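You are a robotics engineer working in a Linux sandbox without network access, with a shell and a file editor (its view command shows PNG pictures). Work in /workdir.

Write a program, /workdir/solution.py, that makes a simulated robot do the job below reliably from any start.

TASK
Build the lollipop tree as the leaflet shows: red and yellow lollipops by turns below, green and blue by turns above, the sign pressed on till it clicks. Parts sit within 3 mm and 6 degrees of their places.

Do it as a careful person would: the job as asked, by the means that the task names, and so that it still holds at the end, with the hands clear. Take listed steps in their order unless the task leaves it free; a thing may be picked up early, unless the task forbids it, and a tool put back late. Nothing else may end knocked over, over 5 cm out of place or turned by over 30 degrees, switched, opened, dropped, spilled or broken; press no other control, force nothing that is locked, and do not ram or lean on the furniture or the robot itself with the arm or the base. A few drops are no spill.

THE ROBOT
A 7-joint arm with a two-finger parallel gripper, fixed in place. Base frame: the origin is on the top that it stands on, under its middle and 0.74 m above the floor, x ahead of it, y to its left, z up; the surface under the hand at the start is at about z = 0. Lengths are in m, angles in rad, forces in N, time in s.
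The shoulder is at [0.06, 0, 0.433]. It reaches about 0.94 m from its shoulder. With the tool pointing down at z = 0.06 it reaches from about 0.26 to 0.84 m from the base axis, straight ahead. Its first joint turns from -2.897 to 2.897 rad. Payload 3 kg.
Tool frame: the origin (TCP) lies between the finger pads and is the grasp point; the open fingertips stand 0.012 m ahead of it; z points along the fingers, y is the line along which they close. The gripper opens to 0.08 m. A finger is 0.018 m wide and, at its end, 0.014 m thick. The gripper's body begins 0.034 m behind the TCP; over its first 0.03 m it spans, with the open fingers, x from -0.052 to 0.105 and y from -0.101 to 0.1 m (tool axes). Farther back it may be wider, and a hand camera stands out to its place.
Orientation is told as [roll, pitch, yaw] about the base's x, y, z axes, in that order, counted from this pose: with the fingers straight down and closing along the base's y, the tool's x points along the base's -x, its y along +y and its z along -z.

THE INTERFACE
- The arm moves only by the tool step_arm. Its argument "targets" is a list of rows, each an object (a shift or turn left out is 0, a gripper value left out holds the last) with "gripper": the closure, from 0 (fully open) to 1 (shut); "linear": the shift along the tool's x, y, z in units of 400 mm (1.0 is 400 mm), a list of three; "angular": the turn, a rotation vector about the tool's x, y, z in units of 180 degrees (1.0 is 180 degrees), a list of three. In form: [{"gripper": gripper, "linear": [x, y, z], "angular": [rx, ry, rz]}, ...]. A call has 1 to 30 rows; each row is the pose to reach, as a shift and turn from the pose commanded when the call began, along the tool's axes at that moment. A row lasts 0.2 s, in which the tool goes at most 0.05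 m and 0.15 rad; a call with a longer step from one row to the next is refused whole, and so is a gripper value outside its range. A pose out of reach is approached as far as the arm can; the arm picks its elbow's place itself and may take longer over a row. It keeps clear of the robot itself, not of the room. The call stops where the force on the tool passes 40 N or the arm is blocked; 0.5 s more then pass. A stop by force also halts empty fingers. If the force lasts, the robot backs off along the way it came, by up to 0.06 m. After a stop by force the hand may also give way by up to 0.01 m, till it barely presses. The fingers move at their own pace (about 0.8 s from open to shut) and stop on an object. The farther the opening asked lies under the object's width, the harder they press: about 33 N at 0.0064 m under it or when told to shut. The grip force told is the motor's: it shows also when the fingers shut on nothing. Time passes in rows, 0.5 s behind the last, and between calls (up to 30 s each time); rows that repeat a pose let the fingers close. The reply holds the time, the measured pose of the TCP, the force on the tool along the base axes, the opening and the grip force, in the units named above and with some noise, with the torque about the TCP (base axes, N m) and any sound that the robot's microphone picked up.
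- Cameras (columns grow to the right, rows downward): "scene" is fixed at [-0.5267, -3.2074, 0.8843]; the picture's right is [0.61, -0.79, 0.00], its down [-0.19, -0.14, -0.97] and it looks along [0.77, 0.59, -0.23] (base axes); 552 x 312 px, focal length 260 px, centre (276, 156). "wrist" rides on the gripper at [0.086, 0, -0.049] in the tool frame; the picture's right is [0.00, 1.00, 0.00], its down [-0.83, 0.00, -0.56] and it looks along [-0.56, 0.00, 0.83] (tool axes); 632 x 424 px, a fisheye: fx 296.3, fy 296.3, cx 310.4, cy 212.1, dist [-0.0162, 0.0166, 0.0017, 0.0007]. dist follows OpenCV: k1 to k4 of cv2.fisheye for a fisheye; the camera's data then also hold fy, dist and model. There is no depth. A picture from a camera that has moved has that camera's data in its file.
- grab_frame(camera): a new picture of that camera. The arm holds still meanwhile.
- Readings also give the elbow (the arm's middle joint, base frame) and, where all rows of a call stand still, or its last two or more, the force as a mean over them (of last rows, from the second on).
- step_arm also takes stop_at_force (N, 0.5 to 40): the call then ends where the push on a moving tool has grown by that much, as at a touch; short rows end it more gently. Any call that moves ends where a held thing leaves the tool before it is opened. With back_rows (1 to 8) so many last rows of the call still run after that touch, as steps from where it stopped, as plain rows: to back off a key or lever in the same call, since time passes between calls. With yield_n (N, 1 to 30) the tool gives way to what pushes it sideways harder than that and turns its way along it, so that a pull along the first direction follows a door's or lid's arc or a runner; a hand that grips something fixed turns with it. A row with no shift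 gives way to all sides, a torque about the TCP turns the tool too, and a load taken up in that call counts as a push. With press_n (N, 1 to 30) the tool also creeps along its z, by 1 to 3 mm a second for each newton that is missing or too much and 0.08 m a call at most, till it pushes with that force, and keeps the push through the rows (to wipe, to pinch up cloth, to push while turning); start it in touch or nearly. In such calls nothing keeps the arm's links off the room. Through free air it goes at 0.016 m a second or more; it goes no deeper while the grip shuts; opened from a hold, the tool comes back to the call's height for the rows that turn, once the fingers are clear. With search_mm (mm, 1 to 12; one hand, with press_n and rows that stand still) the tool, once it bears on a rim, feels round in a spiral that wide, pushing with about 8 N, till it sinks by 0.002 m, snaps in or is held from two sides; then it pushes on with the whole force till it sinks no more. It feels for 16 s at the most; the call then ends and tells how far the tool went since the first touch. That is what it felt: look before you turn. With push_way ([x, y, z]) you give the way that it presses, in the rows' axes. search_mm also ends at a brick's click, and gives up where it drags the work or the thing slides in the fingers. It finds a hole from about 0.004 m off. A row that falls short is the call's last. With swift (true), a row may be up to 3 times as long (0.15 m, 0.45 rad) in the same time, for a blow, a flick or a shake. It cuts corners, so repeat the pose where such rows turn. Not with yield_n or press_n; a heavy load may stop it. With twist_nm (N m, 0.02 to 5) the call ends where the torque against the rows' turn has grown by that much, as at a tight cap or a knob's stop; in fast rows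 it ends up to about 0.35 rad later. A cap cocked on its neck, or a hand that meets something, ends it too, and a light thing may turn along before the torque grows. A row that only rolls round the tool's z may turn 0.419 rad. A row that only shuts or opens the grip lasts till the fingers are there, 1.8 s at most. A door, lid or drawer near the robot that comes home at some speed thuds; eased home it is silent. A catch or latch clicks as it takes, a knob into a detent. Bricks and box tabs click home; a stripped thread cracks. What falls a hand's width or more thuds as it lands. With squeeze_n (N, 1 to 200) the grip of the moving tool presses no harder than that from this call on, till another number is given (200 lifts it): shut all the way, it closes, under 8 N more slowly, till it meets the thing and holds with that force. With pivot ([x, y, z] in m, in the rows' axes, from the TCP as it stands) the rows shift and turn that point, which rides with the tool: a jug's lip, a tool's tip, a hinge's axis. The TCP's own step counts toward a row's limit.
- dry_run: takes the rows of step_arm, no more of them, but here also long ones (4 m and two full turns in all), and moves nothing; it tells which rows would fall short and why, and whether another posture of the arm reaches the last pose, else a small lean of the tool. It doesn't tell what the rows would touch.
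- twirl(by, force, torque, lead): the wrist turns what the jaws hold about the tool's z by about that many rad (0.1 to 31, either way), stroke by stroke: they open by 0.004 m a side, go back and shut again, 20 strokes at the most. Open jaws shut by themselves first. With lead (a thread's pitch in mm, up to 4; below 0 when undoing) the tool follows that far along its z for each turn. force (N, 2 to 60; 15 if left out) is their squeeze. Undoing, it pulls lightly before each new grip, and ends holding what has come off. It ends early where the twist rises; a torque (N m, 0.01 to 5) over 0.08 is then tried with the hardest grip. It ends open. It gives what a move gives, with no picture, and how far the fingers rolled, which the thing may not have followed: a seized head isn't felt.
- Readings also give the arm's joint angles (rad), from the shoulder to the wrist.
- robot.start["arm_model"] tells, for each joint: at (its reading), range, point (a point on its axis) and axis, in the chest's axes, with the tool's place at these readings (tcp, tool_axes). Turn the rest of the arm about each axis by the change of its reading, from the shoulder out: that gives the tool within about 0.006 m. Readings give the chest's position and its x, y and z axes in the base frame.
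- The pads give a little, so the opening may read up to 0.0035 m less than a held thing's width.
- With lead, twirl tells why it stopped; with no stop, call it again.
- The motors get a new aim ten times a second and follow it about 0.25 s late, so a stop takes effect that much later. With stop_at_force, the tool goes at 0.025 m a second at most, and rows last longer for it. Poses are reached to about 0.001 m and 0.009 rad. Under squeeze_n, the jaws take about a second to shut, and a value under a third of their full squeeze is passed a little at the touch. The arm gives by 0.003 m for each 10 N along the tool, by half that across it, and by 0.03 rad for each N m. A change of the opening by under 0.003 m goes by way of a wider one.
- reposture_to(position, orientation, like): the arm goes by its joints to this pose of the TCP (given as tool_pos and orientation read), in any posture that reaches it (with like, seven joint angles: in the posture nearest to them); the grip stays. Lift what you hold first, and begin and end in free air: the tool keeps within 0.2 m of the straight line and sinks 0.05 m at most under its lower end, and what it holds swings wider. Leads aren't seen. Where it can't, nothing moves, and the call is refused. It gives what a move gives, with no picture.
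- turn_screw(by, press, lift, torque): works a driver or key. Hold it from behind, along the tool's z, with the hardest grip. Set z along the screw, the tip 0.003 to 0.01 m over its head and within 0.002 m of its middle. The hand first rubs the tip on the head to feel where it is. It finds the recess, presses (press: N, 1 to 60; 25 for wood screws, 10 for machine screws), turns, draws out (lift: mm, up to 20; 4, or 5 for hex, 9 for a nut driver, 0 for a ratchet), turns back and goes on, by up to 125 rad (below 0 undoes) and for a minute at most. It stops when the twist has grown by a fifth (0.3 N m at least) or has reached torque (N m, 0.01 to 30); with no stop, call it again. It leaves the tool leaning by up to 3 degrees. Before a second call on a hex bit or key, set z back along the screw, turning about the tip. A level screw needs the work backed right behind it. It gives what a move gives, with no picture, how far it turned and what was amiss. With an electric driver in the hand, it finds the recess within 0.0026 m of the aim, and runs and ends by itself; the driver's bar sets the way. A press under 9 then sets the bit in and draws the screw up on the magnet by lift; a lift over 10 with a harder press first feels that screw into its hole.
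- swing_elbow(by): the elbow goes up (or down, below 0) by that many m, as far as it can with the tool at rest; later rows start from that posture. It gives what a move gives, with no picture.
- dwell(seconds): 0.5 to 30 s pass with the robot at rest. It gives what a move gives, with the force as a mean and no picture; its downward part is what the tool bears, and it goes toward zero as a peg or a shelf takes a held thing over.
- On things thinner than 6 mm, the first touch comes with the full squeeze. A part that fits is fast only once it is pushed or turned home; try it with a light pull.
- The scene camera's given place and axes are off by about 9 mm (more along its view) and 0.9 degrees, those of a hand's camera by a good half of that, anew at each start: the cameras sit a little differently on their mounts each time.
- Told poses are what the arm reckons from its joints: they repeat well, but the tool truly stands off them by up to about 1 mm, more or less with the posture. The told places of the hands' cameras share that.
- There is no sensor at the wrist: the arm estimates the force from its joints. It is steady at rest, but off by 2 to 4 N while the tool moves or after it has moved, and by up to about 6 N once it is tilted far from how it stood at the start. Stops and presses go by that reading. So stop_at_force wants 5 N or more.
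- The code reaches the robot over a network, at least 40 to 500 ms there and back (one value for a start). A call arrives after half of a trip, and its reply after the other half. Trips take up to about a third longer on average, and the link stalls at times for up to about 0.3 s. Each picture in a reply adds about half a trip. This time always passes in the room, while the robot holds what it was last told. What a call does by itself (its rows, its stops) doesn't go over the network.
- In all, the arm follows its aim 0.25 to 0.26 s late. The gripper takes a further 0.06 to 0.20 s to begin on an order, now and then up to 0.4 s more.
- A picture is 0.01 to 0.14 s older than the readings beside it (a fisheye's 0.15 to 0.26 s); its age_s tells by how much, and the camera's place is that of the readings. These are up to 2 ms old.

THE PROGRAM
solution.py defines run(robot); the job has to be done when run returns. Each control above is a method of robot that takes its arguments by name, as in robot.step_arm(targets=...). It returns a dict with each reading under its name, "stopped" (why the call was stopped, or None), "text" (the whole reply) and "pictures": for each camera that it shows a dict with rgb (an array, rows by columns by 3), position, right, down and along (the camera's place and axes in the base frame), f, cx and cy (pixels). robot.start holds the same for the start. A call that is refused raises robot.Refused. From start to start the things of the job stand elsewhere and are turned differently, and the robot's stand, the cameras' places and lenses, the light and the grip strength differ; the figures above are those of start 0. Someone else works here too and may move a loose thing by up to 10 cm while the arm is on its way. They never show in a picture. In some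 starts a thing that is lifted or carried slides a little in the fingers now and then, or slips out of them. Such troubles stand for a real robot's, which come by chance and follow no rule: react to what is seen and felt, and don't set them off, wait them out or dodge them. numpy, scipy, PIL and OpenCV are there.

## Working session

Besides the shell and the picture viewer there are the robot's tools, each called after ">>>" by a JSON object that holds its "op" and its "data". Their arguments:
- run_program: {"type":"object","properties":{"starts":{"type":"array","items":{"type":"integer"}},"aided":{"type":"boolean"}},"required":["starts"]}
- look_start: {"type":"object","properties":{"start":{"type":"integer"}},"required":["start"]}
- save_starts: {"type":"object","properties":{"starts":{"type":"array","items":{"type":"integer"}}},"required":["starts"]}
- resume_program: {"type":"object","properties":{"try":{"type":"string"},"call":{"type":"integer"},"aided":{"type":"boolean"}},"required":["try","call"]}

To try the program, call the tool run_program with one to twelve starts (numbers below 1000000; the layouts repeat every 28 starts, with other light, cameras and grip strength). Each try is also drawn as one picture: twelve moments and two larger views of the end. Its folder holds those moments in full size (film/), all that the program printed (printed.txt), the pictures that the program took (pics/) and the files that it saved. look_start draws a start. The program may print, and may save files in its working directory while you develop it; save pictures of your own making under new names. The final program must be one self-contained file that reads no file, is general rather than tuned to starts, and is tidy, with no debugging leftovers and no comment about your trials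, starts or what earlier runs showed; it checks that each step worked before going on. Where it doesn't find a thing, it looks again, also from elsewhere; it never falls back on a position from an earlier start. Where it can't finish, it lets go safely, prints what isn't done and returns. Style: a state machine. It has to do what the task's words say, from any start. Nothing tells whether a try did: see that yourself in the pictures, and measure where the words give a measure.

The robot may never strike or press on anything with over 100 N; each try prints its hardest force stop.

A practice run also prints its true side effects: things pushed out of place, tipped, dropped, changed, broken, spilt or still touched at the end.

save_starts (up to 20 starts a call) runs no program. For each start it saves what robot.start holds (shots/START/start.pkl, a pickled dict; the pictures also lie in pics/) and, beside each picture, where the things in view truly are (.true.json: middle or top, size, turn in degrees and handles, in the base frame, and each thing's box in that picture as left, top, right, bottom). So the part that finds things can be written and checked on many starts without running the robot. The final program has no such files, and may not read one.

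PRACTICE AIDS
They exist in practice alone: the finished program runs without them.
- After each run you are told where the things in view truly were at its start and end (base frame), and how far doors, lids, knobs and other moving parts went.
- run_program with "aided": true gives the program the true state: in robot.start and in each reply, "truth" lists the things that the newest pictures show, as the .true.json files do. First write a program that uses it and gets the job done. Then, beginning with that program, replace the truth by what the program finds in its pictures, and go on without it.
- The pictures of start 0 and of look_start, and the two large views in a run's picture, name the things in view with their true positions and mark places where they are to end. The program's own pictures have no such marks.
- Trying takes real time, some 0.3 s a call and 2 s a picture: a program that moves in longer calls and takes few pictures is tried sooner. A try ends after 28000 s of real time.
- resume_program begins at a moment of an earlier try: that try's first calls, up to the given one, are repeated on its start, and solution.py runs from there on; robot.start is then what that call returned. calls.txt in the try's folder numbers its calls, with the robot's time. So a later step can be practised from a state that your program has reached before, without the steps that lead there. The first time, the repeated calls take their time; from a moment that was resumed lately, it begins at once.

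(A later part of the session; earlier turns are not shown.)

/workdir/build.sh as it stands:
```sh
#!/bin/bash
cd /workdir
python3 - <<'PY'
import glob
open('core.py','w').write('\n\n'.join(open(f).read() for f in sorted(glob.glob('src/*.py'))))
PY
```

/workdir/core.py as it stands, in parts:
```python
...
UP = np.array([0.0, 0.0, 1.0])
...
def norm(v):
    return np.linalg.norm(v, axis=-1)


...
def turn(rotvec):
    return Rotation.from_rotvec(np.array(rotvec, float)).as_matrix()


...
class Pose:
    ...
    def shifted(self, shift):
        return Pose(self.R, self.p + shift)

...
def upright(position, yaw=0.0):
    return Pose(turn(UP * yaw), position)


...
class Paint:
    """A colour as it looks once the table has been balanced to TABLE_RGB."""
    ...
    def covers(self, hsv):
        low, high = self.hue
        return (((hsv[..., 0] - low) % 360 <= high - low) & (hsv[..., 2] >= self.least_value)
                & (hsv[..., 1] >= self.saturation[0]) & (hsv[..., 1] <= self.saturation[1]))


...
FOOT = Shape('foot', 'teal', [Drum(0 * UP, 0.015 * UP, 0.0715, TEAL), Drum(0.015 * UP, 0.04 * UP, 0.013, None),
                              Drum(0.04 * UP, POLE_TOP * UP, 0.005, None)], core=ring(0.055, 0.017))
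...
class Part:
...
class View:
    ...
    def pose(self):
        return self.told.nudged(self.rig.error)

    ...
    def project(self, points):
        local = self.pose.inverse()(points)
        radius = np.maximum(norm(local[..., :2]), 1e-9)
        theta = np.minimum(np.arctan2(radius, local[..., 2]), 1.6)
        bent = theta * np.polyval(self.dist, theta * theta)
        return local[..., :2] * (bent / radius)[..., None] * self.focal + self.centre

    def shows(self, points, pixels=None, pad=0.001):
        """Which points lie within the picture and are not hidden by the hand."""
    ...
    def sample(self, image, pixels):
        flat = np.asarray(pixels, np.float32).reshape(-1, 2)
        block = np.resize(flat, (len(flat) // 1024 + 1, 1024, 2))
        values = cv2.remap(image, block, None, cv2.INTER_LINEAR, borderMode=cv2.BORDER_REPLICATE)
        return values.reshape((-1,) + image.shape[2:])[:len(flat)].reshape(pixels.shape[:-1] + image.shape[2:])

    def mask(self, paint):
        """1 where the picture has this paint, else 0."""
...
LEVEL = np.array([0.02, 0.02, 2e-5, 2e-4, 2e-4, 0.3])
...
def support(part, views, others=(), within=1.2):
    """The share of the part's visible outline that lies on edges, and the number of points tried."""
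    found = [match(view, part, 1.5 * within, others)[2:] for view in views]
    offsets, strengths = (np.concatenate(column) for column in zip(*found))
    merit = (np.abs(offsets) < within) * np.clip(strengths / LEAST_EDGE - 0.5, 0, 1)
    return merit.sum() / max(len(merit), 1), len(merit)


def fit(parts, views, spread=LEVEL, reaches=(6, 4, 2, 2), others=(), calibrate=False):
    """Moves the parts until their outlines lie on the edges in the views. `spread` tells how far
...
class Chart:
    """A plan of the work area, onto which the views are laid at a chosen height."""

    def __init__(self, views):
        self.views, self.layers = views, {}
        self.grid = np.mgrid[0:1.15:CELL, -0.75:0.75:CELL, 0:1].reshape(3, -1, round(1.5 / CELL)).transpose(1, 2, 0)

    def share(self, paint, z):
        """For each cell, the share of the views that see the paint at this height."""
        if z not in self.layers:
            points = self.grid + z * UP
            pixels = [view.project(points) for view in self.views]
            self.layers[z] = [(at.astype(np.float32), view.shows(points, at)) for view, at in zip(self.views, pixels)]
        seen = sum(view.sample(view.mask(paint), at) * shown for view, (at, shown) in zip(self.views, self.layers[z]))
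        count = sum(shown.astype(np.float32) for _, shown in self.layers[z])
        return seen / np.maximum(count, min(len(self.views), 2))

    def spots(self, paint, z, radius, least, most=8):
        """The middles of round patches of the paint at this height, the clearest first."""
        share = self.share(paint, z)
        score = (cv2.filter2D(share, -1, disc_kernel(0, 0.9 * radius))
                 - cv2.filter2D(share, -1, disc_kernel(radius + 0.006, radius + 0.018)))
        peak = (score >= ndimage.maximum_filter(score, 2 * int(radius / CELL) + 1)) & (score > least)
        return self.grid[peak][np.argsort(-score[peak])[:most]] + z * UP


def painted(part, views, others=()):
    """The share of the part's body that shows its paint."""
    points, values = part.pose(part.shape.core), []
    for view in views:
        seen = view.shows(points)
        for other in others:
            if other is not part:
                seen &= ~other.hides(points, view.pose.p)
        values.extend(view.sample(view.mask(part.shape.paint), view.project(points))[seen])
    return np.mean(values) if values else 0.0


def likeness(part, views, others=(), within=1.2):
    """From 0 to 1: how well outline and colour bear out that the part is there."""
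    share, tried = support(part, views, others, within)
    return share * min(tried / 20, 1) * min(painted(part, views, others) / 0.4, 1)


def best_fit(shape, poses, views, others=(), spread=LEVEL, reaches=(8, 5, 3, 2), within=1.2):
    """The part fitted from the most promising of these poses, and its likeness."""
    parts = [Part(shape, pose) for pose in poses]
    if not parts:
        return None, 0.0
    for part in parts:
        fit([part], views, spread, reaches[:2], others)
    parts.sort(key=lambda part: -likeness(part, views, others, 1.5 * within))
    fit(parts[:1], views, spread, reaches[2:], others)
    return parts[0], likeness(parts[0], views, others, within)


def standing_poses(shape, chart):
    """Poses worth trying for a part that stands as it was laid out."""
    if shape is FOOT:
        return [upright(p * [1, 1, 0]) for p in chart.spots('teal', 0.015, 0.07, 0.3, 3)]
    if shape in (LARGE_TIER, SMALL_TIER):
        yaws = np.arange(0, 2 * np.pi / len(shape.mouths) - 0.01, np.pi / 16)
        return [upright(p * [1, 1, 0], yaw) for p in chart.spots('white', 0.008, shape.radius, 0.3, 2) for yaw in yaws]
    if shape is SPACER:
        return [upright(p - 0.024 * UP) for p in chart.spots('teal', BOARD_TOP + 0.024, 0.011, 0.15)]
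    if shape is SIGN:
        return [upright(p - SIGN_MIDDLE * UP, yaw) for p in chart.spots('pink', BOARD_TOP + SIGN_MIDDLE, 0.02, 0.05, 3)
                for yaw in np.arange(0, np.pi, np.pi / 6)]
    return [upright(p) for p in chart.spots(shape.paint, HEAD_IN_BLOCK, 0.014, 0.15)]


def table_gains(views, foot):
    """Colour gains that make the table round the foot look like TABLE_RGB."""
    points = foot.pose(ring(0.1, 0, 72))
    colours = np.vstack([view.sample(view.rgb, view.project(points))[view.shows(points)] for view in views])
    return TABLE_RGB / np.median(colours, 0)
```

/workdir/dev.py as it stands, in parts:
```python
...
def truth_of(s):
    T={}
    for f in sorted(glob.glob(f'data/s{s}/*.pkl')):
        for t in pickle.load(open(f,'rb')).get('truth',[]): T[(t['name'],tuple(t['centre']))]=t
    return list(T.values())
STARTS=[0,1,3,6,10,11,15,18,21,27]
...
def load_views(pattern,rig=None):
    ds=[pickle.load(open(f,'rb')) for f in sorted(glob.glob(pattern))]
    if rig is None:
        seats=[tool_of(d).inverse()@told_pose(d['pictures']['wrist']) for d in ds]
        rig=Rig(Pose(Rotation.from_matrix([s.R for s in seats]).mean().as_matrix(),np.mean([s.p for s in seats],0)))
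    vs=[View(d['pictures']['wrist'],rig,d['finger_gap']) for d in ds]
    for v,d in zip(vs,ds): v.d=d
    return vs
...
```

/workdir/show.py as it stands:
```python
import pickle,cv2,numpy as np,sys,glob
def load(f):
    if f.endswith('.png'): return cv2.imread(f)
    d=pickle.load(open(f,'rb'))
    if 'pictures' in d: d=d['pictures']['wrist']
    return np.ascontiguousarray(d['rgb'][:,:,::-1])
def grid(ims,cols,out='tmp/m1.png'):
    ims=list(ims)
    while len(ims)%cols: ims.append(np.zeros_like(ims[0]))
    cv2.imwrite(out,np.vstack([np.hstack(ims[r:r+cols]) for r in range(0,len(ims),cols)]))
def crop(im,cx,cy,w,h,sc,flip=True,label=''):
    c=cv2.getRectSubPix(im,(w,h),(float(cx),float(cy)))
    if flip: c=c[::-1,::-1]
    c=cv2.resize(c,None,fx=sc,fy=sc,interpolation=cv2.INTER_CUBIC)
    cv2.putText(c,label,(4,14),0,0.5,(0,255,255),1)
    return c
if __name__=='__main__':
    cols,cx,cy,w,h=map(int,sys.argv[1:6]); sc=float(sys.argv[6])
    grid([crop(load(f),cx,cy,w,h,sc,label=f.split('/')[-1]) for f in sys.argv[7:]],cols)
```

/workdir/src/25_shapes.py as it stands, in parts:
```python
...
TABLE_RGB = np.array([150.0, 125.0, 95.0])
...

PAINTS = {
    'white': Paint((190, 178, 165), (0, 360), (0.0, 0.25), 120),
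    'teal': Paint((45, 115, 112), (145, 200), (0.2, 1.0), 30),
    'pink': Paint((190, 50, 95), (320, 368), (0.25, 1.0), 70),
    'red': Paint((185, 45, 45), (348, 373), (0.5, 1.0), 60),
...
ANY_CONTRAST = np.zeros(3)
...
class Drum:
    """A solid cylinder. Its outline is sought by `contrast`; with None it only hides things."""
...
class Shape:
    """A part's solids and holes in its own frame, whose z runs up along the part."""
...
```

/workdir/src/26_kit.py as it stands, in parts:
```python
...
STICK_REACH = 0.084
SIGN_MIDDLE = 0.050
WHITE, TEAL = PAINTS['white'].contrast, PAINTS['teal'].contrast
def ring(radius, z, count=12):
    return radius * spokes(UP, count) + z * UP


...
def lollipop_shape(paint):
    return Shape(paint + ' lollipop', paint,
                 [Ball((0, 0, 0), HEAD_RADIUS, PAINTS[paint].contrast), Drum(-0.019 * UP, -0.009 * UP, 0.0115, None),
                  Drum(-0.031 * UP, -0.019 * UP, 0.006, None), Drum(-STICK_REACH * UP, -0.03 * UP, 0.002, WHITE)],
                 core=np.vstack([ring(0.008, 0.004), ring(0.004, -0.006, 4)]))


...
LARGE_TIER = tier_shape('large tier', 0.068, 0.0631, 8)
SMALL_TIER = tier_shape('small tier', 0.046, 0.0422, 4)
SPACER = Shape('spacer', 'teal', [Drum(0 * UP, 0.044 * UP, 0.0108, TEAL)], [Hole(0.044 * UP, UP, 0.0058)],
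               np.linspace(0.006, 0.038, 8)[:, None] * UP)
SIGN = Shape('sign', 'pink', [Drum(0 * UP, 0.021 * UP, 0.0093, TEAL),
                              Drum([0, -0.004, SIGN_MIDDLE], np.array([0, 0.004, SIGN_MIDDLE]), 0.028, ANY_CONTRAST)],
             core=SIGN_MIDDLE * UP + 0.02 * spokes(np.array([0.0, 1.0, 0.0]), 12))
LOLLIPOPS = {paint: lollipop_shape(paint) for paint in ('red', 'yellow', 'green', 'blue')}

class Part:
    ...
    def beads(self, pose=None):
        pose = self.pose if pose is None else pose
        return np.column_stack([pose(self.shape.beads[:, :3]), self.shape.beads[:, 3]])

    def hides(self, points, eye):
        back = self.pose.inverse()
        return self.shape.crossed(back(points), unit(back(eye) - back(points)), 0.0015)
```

View /workdir/tmp/m1.png

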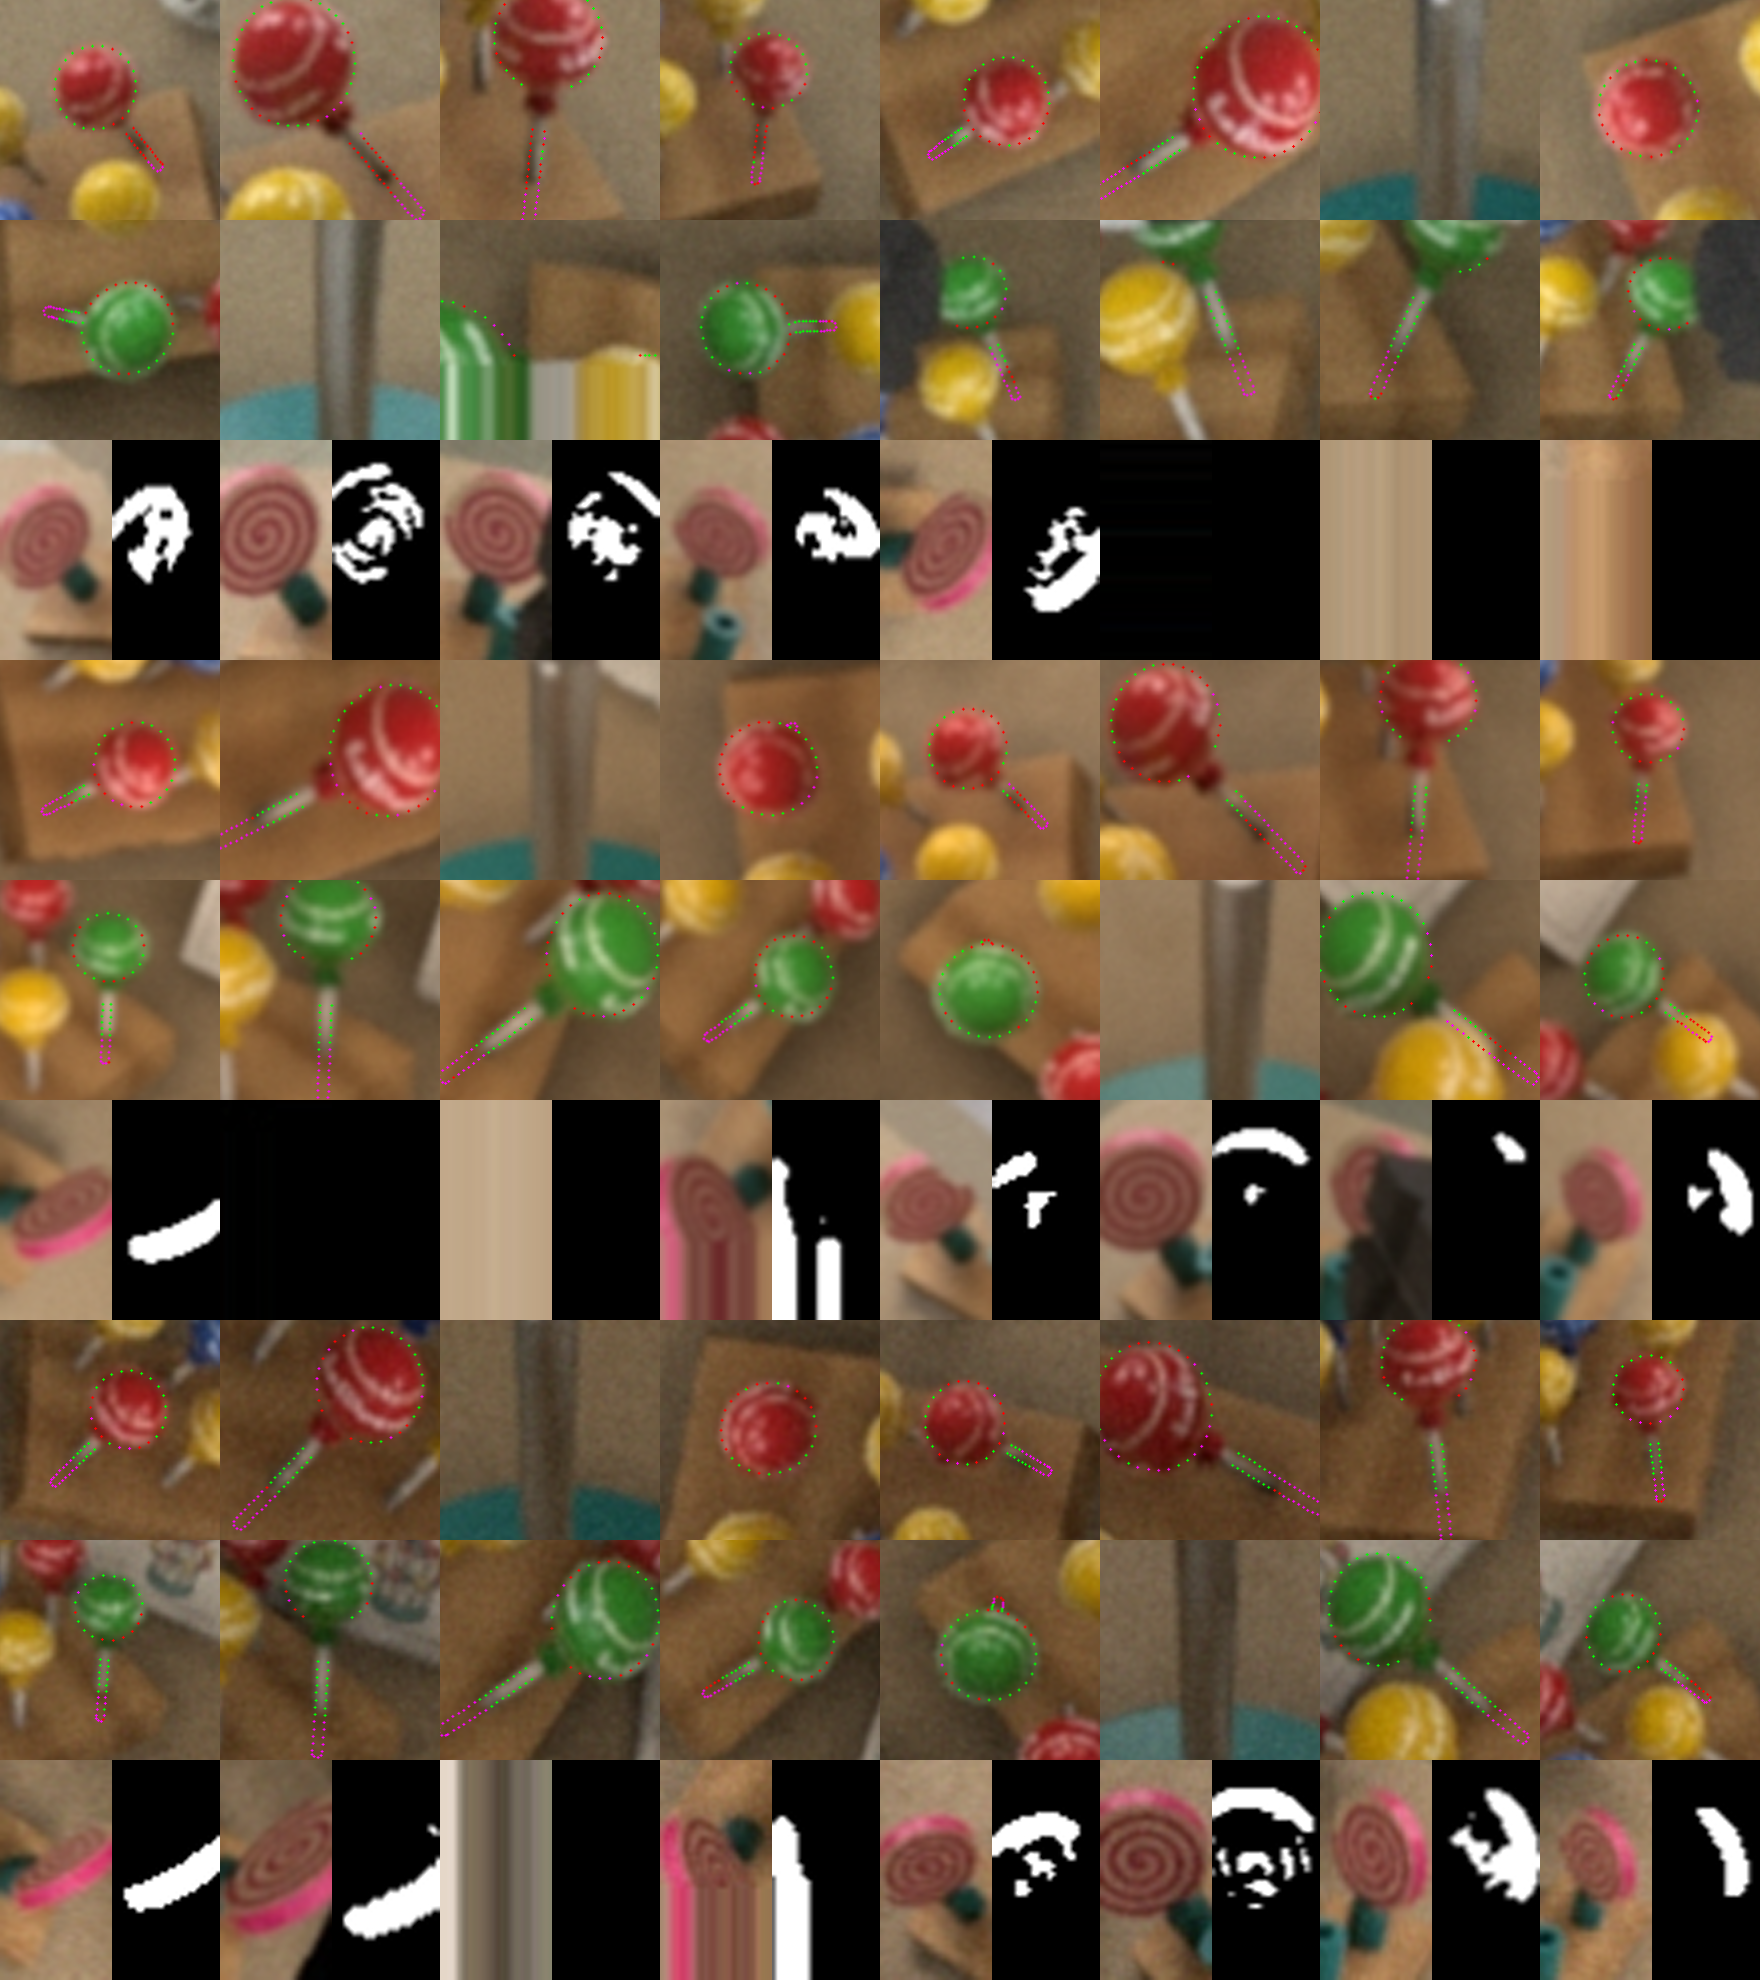

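```bash
cd /workdir && cat > t_v.py <<'E'
from dev import *
ims=[]
for s in (0,15,21):
    vs=load_views(f'data/s{s}/v*.pkl'); T=truth_of(s); rig=vs[0].rig
    r,poses=pickle.load(open(f'data/s{s}/cal.pk','rb')); rig.error=r.error
    foot=Part(FOOT,poses[0]); rig.gains=table_gains(vs,foot)
    t=[t for t in T if 'leaflet' in t['name']][0]; print(t)
    P=upright([*t['centre'][:2],0],np.radians(t['yaw']))
    best=[]
    for y0 in np.arange(-0.11,-0.07,0.005):
      for y1 in np.arange(0.0,0.12,0.005):
        for z1 in (0.255,0.26,0.265):
            u,w=np.meshgrid(np.linspace(-1.1,1.1,45),np.linspace(-0.1,1.1,37))
            pts=P(np.stack([u*0.21,y0+w*(y1-y0),0.003+w*z1],-1)); ins=(abs(u)<1)&(w>0)&(w<1)
            sc=0
            for v in vs:
                px=v.project(pts); sh=v.shows(pts,px); m=v.sample(v.mask('white'),px)
                sc+=((m-0.5)*np.where(ins,1,-1))[sh].sum()
            best.append((sc,y0,y1,z1))
    print(np.round(sorted(best)[-2:],3))
    for v in vs[3:6]:
        im=np.clip(v.rgb*rig.gains,0,255).astype(np.uint8)[:,:,::-1].copy()
        hsv=cv2.cvtColor(cv2.GaussianBlur(v.rgb,(0,0),0.8)*rig.gains.astype(np.float32),cv2.COLOR_RGB2HSV)
        tab=Paint((0,0,0),(24,46),(0.24,0.48),50).covers(hsv)
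        im[v.mask('white')>0]//=np.array([1,2,2],np.uint8); im[tab]//=np.array([2,1,2],np.uint8)
        ims.append(np.ascontiguousarray(im[::-1,::-1]))
show.grid(ims,3)
E
python3 t_v.py
```

```text
{'name': 'leaflet', 'centre': [0.64, 0.347, 0.133], 'size': [0.42, 0.193, 0.265], 'yaw': 4.0, 'tilt': 0, 'foot_top_z': [0.0, 0.265]}
[[ 3.096459e+03 -9.500000e-02  2.500000e-02  2.550000e-01]
 [ 3.108632e+03 -9.500000e-02  2.000000e-02  2.550000e-01]]
{'name': 'leaflet', 'centre': [0.437, -0.101, 0.133], 'size': [0.42, 0.193, 0.265], 'yaw': 179.0, 'tilt': 0, 'foot_top_z': [0.0, 0.265]}
[[ 2.538035e+03 -9.500000e-02  5.000000e-03  2.550000e-01]
 [ 2.538064e+03 -9.500000e-02  0.000000e+00  2.550000e-01]]Traceback (most recent call last):
  File "/workdir/t_v.py", line 7, in <module>
    t=[t for t in T if 'leaflet' in t['name']][0]; print(t)
      ~~~~~~~~~~~~~~~~~~~~~~~~~~~~~~~~~~~~~~~~^^^
IndexError: list index out of range
```

View /workdir/tmp/m1.png

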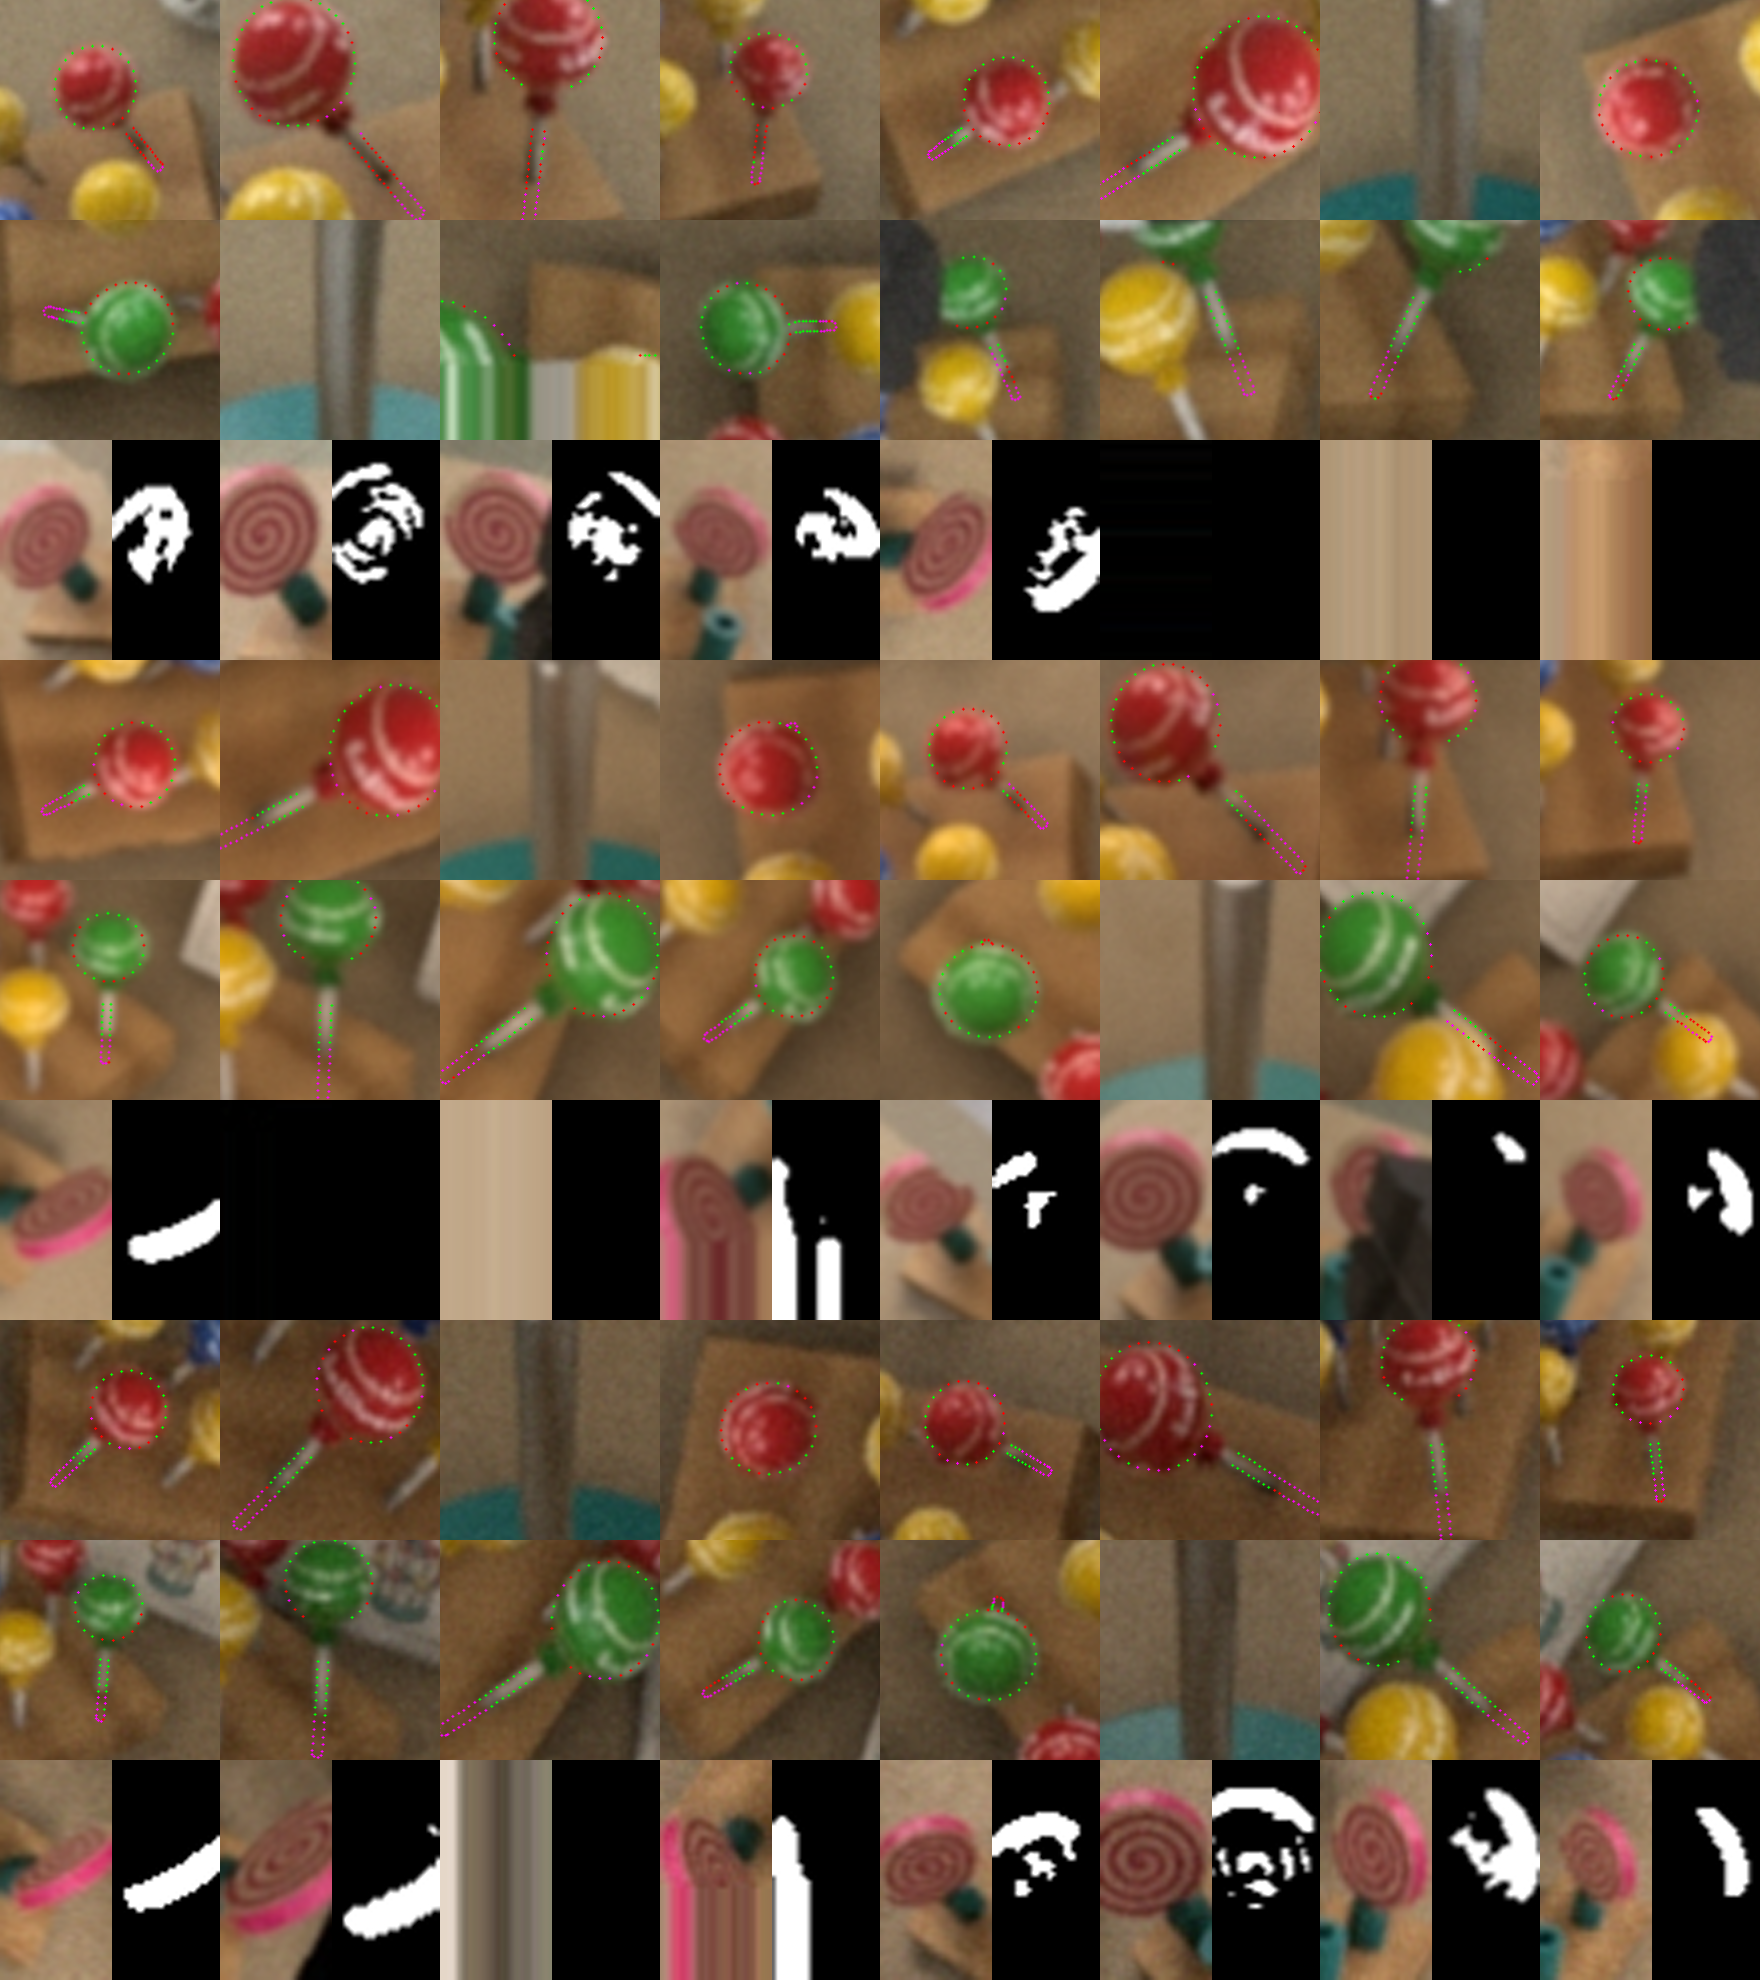

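```bash
cd /workdir && python3 - <<'E'
import re
p='src/25_shapes.py'; s=open(p).read()
s=s.replace("'pink': Paint((190, 50, 95), (320, 368), (0.25, 1.0), 70),","'pink': Paint((190, 50, 95), (320, 378), (0.25, 1.0), 60),")
s=s.replace("PAINTS = {\n","PAINTS = {\n    'table': Paint(TABLE_RGB, (24, 46), (0.25, 0.5), 50),\n")
open(p,'w').write(s)
p='src/26_kit.py'; s=open(p).read()
s=s.replace("Drum(-STICK_REACH * UP, -0.03 * UP, 0.002, WHITE)","Drum(-STICK_REACH * UP, -0.03 * UP, 0.002, ANY_CONTRAST)")
s=s.replace("LOLLIPOPS = {","BLOCK_PIECE = Shape('block', None, [Drum(0 * UP, 0.03 * UP, 0.032, None)])\nLOLLIPOPS = {")
s=s.replace("0.0715","0.072")
open(p,'w').write(s)
E
cat > src/40_find.py <<'E'
# ---------------------------------------------------------------- finding things

CELL = 0.004
BOARD_TOP = 0.012
HEAD_IN_BLOCK = 0.089


def disc_kernel(inner, outer):
    steps = np.arange(-np.ceil(outer / CELL), np.ceil(outer / CELL) + 1) * CELL
    radius = np.hypot(*np.meshgrid(steps, steps))
    kernel = ((radius >= inner) & (radius <= outer)).astype(np.float32)
    return kernel / kernel.sum()


class Chart:
    """A plan of the work area, onto which the views are laid at a chosen height."""

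    def __init__(self, views):
        self.views, self.layers = views, {}
        self.grid = np.mgrid[0:1.15:CELL, -0.8:0.8:CELL, 0:1][..., 0].transpose(1, 2, 0)
        self.on_table = True
        if views[0].rig.gains is not None:
            self.on_table = cv2.filter2D(self.share('table', 0.0), -1, disc_kernel(0, 0.12)) > 0.12

    def share(self, paint, z):
        """For each cell, the share of the views that see the paint at this height."""
        if z not in self.layers:
            points = self.grid + z * UP
            pixels = [view.project(points) for view in self.views]
            self.layers[z] = [(at.astype(np.float32), view.shows(points, at)) for view, at in zip(self.views, pixels)]
        seen = sum(view.sample(view.mask(paint), at) * shown for view, (at, shown) in zip(self.views, self.layers[z]))
        count = sum(shown.astype(np.float32) for _, shown in self.layers[z])
        return seen / np.maximum(count, min(len(self.views), 2))

    def patch(self, paint, z, radius):
        """For each cell, how clearly a round patch of the paint lies about it at this height."""
        share = self.share(paint, z)
        return np.maximum(cv2.filter2D(share, -1, disc_kernel(0, 0.9 * radius))
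                          - cv2.filter2D(share, -1, disc_kernel(radius + 0.006, radius + 0.018)), 0)

    def peaks(self, score, apart, least, most):
        peak = (score >= ndimage.maximum_filter(score, 2 * int(apart / CELL) + 1)) & (score > least) & self.on_table
        return self.grid[peak][np.argsort(-score[peak])[:most]]

    def at(self, layer, points):
        cells = np.rint((points[..., :2] - self.grid[0, 0, :2]) / CELL).astype(int)
        return np.pad(layer, 1)[tuple(np.moveaxis(np.clip(cells + 1, 0, np.add(layer.shape, 1)), -1, 0))]


def painted(part, views, others=()):
    """The share of the part's body that shows its paint."""
    points, values = part.pose(part.shape.core), []
    for view in views:
        seen = view.shows(points)
        for other in others:
            if other is not part:
                seen &= ~other.hides(points, view.pose.p)
        values.extend(view.sample(view.mask(part.shape.paint), view.project(points))[seen])
    return np.mean(values) if values else 0.0


def likeness(part, views, others=(), within=1.2):
    """From 0 to 1: how well outline and colour bear out that the part is there."""
    share, tried = support(part, views, others, within)
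    return share * min(tried / 20, 1) * min(painted(part, views, others) / 0.4, 1)


def best_fit(shape, poses, views, others=(), spread=LEVEL, reaches=(8, 5, 3, 2), within=1.2):
    """The part fitted from the most promising of these poses, and its likeness."""
    parts = [Part(shape, pose) for pose in poses]
    if not parts:
        return None, 0.0
    for part in parts:
        fit([part], views, spread, reaches[:2], others)
    parts.sort(key=lambda part: -likeness(part, views, others, 1.5 * within))
    fit(parts[:1], views, spread, reaches[2:], others)
    return parts[0], likeness(parts[0], views, others, within)


def standing_poses(shape, chart):
    """Poses worth trying for a part that stands as it was laid out."""
    if shape is FOOT:
        return [upright(p) for p in chart.peaks(chart.patch('teal', 0.015, 0.07), 0.07, 0.3, 3)]
    if shape in (LARGE_TIER, SMALL_TIER):
        return [upright(p, yaw) for p in chart.peaks(chart.patch('white', 0.008, shape.radius), 0.04, 0.3, 2)
                for yaw in np.arange(0, 2 * np.pi / len(shape.mouths) - 0.01, np.pi / 16)]
    if shape is SPACER:
        score = chart.patch('teal', BOARD_TOP + 0.024, 0.011)
        return [upright(p + BOARD_TOP * UP) for p in chart.peaks(score, 0.012, 0.1, 6)]
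    if shape is SIGN:
        score = chart.patch('pink', BOARD_TOP + SIGN_MIDDLE, 0.02) * (0.1 + chart.patch('teal', BOARD_TOP + 0.01, 0.01))
        return [upright(p + BOARD_TOP * UP, yaw) for p in chart.peaks(score, 0.02, 0.01, 3)
                for yaw in np.arange(0, np.pi, np.pi / 6)]
    score = chart.patch(shape.paint, HEAD_IN_BLOCK, 0.014)
    return [upright(p + HEAD_IN_BLOCK * UP) for p in chart.peaks(score, 0.014, 0.15, 6)]


def table_gains(views, foot):
    """Colour gains that make the table round the foot look like TABLE_RGB."""
    points = foot.pose(ring(0.1, 0, 72))
    colours = np.vstack([view.sample(view.rgb, view.project(points))[view.shows(points)] for view in views])
    return TABLE_RGB / np.median(colours, 0)


def leaflet_points(across, up):
    """Points of the leaflet's sheet about the middle of its lower edge; across runs -1..1, up 0..1."""
    across, up = np.meshgrid(across, up)
    return np.stack([0.21 * across, 0.11 * up, 0.26 * up], -1).reshape(-1, 3)


def leaflet_beads(chart):
    """Spheres that cover the leaflet on its stand."""
    rows = (-0.08, 0.08, 0.3, 0.5, 0.75)
    across = np.array([-1.25, -1.1, -0.9, -0.7, -0.45, -0.15, 0.15, 0.45, 0.7, 0.9, 1.1, 1.25])
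    white = [chart.share('white', 0.26 * up) for up in rows]
    middles = chart.grid[::3, ::3][white[2][::3, ::3] > 0.5]
    best, sheet = 0.0, None
    for yaw in np.arange(0, 2 * np.pi, np.pi / 45) if len(middles) else ():
        frame = upright(-turn(UP * yaw) @ (leaflet_points(0, rows[2])[0] * [1, 1, 0]), yaw)
        score = sum(chart.at(layer, middles[:, None] + frame(leaflet_points(across, up)))
                    @ np.where((np.abs(across) < 1) & (up > 0), 1.0, -1.5) for layer, up in zip(white, rows))
        if score.max() > best:
            best, sheet = score.max(), frame.shifted(middles[score.argmax()])
    if best < 12:
        return np.zeros((0, 4))
    centres = sheet(leaflet_points(np.linspace(-1, 1, 22), np.linspace(0, 1, 15)) + [0, 0.008, -0.004])
    return np.column_stack([centres, np.full(len(centres), 0.026)])


def carton_beads(chart, parts):
    """Spheres that cover what is teal and bulky but no part of the kit."""
    bulky = (cv2.filter2D(chart.share('teal', 0.05), -1, disc_kernel(0, 0.02)) > 0.4) & chart.on_table
    places = chart.grid[::4, ::4][bulky[::4, ::4]]
    for part in parts:
        if part.shape.paint in ('teal', 'pink'):
            places = places[norm((places - part.pose.p)[:, :2]) > (0.1 if part.shape is FOOT else 0.04)]
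    return np.vstack([np.column_stack([places + z * UP, np.full(len(places), 0.025)]) for z in (0.04, 0.08)])
E
./build.sh; cat > t_find.py <<'E'
from dev import *
import time,sys
np.set_printoptions(precision=2,suppress=True,linewidth=200)
ims=[]
for s in STARTS:
    vs=load_views(f'data/s{s}/v*.pkl'); T=truth_of(s); rig=vs[0].rig
    t=time.time()
    ch=Chart(vs)
    foot=Part(FOOT,standing_poses(FOOT,ch)[0])
    fit([foot],vs,reaches=(12,8,5,3),calibrate=True); l=likeness(foot,vs)
    rig.gains=table_gains(vs,foot)
    ch=Chart(vs); parts=[foot]; out=[f'foot {l:.2f}']
    def err(p,name):
        return min(norm((p.pose.p-t['centre'])[:2]) for t in T if name in t['name'])*1000
    for sh,n in ((LARGE_TIER,'large tier'),(SMALL_TIER,'small tier')):
        p,l=best_fit(sh,standing_poses(sh,ch),vs,within=2); parts.append(p); out.append(f'{l:.2f}')
    fit(parts,vs,reaches=(4,3,2,2),calibrate=True)
    for sh,n in ((SPACER,'spacer'),(SIGN,'sign')):
        p,l=best_fit(sh,standing_poses(sh,ch),vs); parts.append(p)
        out.append(f'{n} {l:.2f}({err(p,n):.0f})')
    for c,sh in LOLLIPOPS.items():
        r=[best_fit(sh,[q],vs,[Part(BLOCK_PIECE,upright(q.p*[1,1,0]))],reaches=(4,3,2,2)) for q in standing_poses(sh,ch)]
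        parts+=[p for p,l in r if l>0.4]
        out.append(c[0]+' '+' '.join(f'{l:.2f}({err(p,"large lolli"):.0f})' for p,l in r))
    B=[leaflet_beads(ch),carton_beads(ch,parts)]
    print(s,round(time.time()-t,1),*out)
    im=sum(v.sample(v.rgb,at)*sh[...,None] for v,(at,sh) in zip(vs,ch.layers[0.0]))/np.maximum(sum(sh*1.0 for at,sh in ch.layers[0.0]),1)[...,None]
    im=np.ascontiguousarray((im*np.where(ch.on_table,1,0.6)[...,None])[:,:,::-1].astype(np.uint8))
    for b,c in zip(B+[p.beads() for p in parts],[(0,0,255),(0,255,255)]+[(255,0,0)]*30):
        for x,y,z,r in b: cv2.circle(im,(int((y+.8)/CELL),int(x/CELL)),0,c,-1)
    for t in T:
        if t['name']=='leaflet':
            P=upright(t['centre'],np.radians(t['yaw']))([[-.21,-.0965,0],[.21,-.0965,0],[.21,.015,0],[-.21,.015,0]])
            cv2.polylines(im,[np.int32(np.c_[(P[:,1]+.8)/CELL,P[:,0]/CELL])],True,(0,255,0))
    ims.append(np.ascontiguousarray(im[::-1,::-1]))
show.grid(ims,4)
E
python3 t_find.py
```

```text
0 9.6 foot 0.89 0.96 0.93 spacer 0.97(2) sign 0.77(3) r 0.82(1) 0.80(2) 0.65(2) 0.75(3) 0.03(706) 0.03(827) y 0.84(2) 0.65(2) 0.93(2) 0.86(1) g 0.62(2) 0.76(1) b 0.81(1) 0.82(0)
1 9.7 foot 0.75 0.96 0.96 spacer 0.96(2) sign 0.86(2) r 0.69(1) 0.73(1) 0.75(1) 0.74(1) y 0.78(2) 0.82(1) 0.96(1) 0.76(1) g 0.63(2) 0.68(1) b 0.86(1) 0.80(1) 0.05(548) 0.28(563) 0.07(584)
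3 9.7 foot 0.90 0.98 0.96 spacer 0.98(2) sign 0.98(3) r 0.85(2) 0.74(2) 0.64(3) 0.72(3) 0.33(240) y 0.82(1) 0.92(1) 0.77(3) 0.83(2) g 0.67(3) 0.64(2) b 0.90(0) 0.74(2) 0.07(419) 0.07(486) 0.07(445)
6 9.3 foot 0.85 0.97 0.98 spacer 0.95(1) sign 0.87(1) r 0.74(1) 0.85(0) 0.81(1) 0.73(2) 0.13(126) y 0.75(1) 0.84(1) 0.97(2) 0.91(2) g 0.70(1) 0.72(2) b 0.94(2) 0.82(1)
10 9.6 foot 0.83 0.97 0.98 spacer 0.96(1) sign 0.85(2) r 0.74(1) 0.73(0) 0.85(1) 0.66(0) y 0.82(3) 0.77(2) 0.95(2) 0.90(2) g 0.64(0) 0.54(1) b 0.90(2) 0.80(1)
11 9.7 foot 0.82 0.94 0.94 spacer 0.97(1) sign 0.86(2) r 0.64(1) 0.72(1) 0.65(1) 0.68(1) y 0.66(2) 0.84(1) 0.86(2) 0.83(1) g 0.66(0) 0.65(1) b 0.76(2) 0.79(0)
15 9.6 foot 0.90 0.96 0.97 spacer 0.97(1) sign 0.90(2) r 0.73(1) 0.75(2) 0.60(1) 0.81(2) 0.18(190) y 0.88(1) 0.71(0) 0.89(1) 0.78(2) g 0.63(2) 0.27(3) b 0.80(2) 0.71(0)
18 9.3 foot 0.91 0.98 0.97 spacer 0.99(1) sign 0.90(1) r 0.75(1) 0.78(1) 0.81(1) 0.79(1) 0.29(204) 0.19(206) y 0.87(0) 0.77(1) 0.79(1) 0.95(2) g 0.72(1) 0.73(1) b 0.81(1) 0.80(1)
21 9.2 foot 0.86 0.98 0.94 spacer 0.95(1) sign 0.89(1) r 0.65(1) 0.70(1) 0.77(2) 0.66(1) 0.21(138) y 0.69(1) 0.87(0) 0.91(1) 0.73(1) g 0.71(0) 0.48(1) b 0.83(1) 0.80(1) 0.01(546) 0.00(585)
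27 9.4 foot 0.86 0.96 0.95 spacer 0.95(1) sign 0.90(2) r 0.62(1) 0.80(1) 0.67(1) 0.75(1) y 0.67(2) 0.90(2) 0.89(1) 0.83(1) g 0.71(1) 0.67(1) b 0.81(1) 0.83(1)
```

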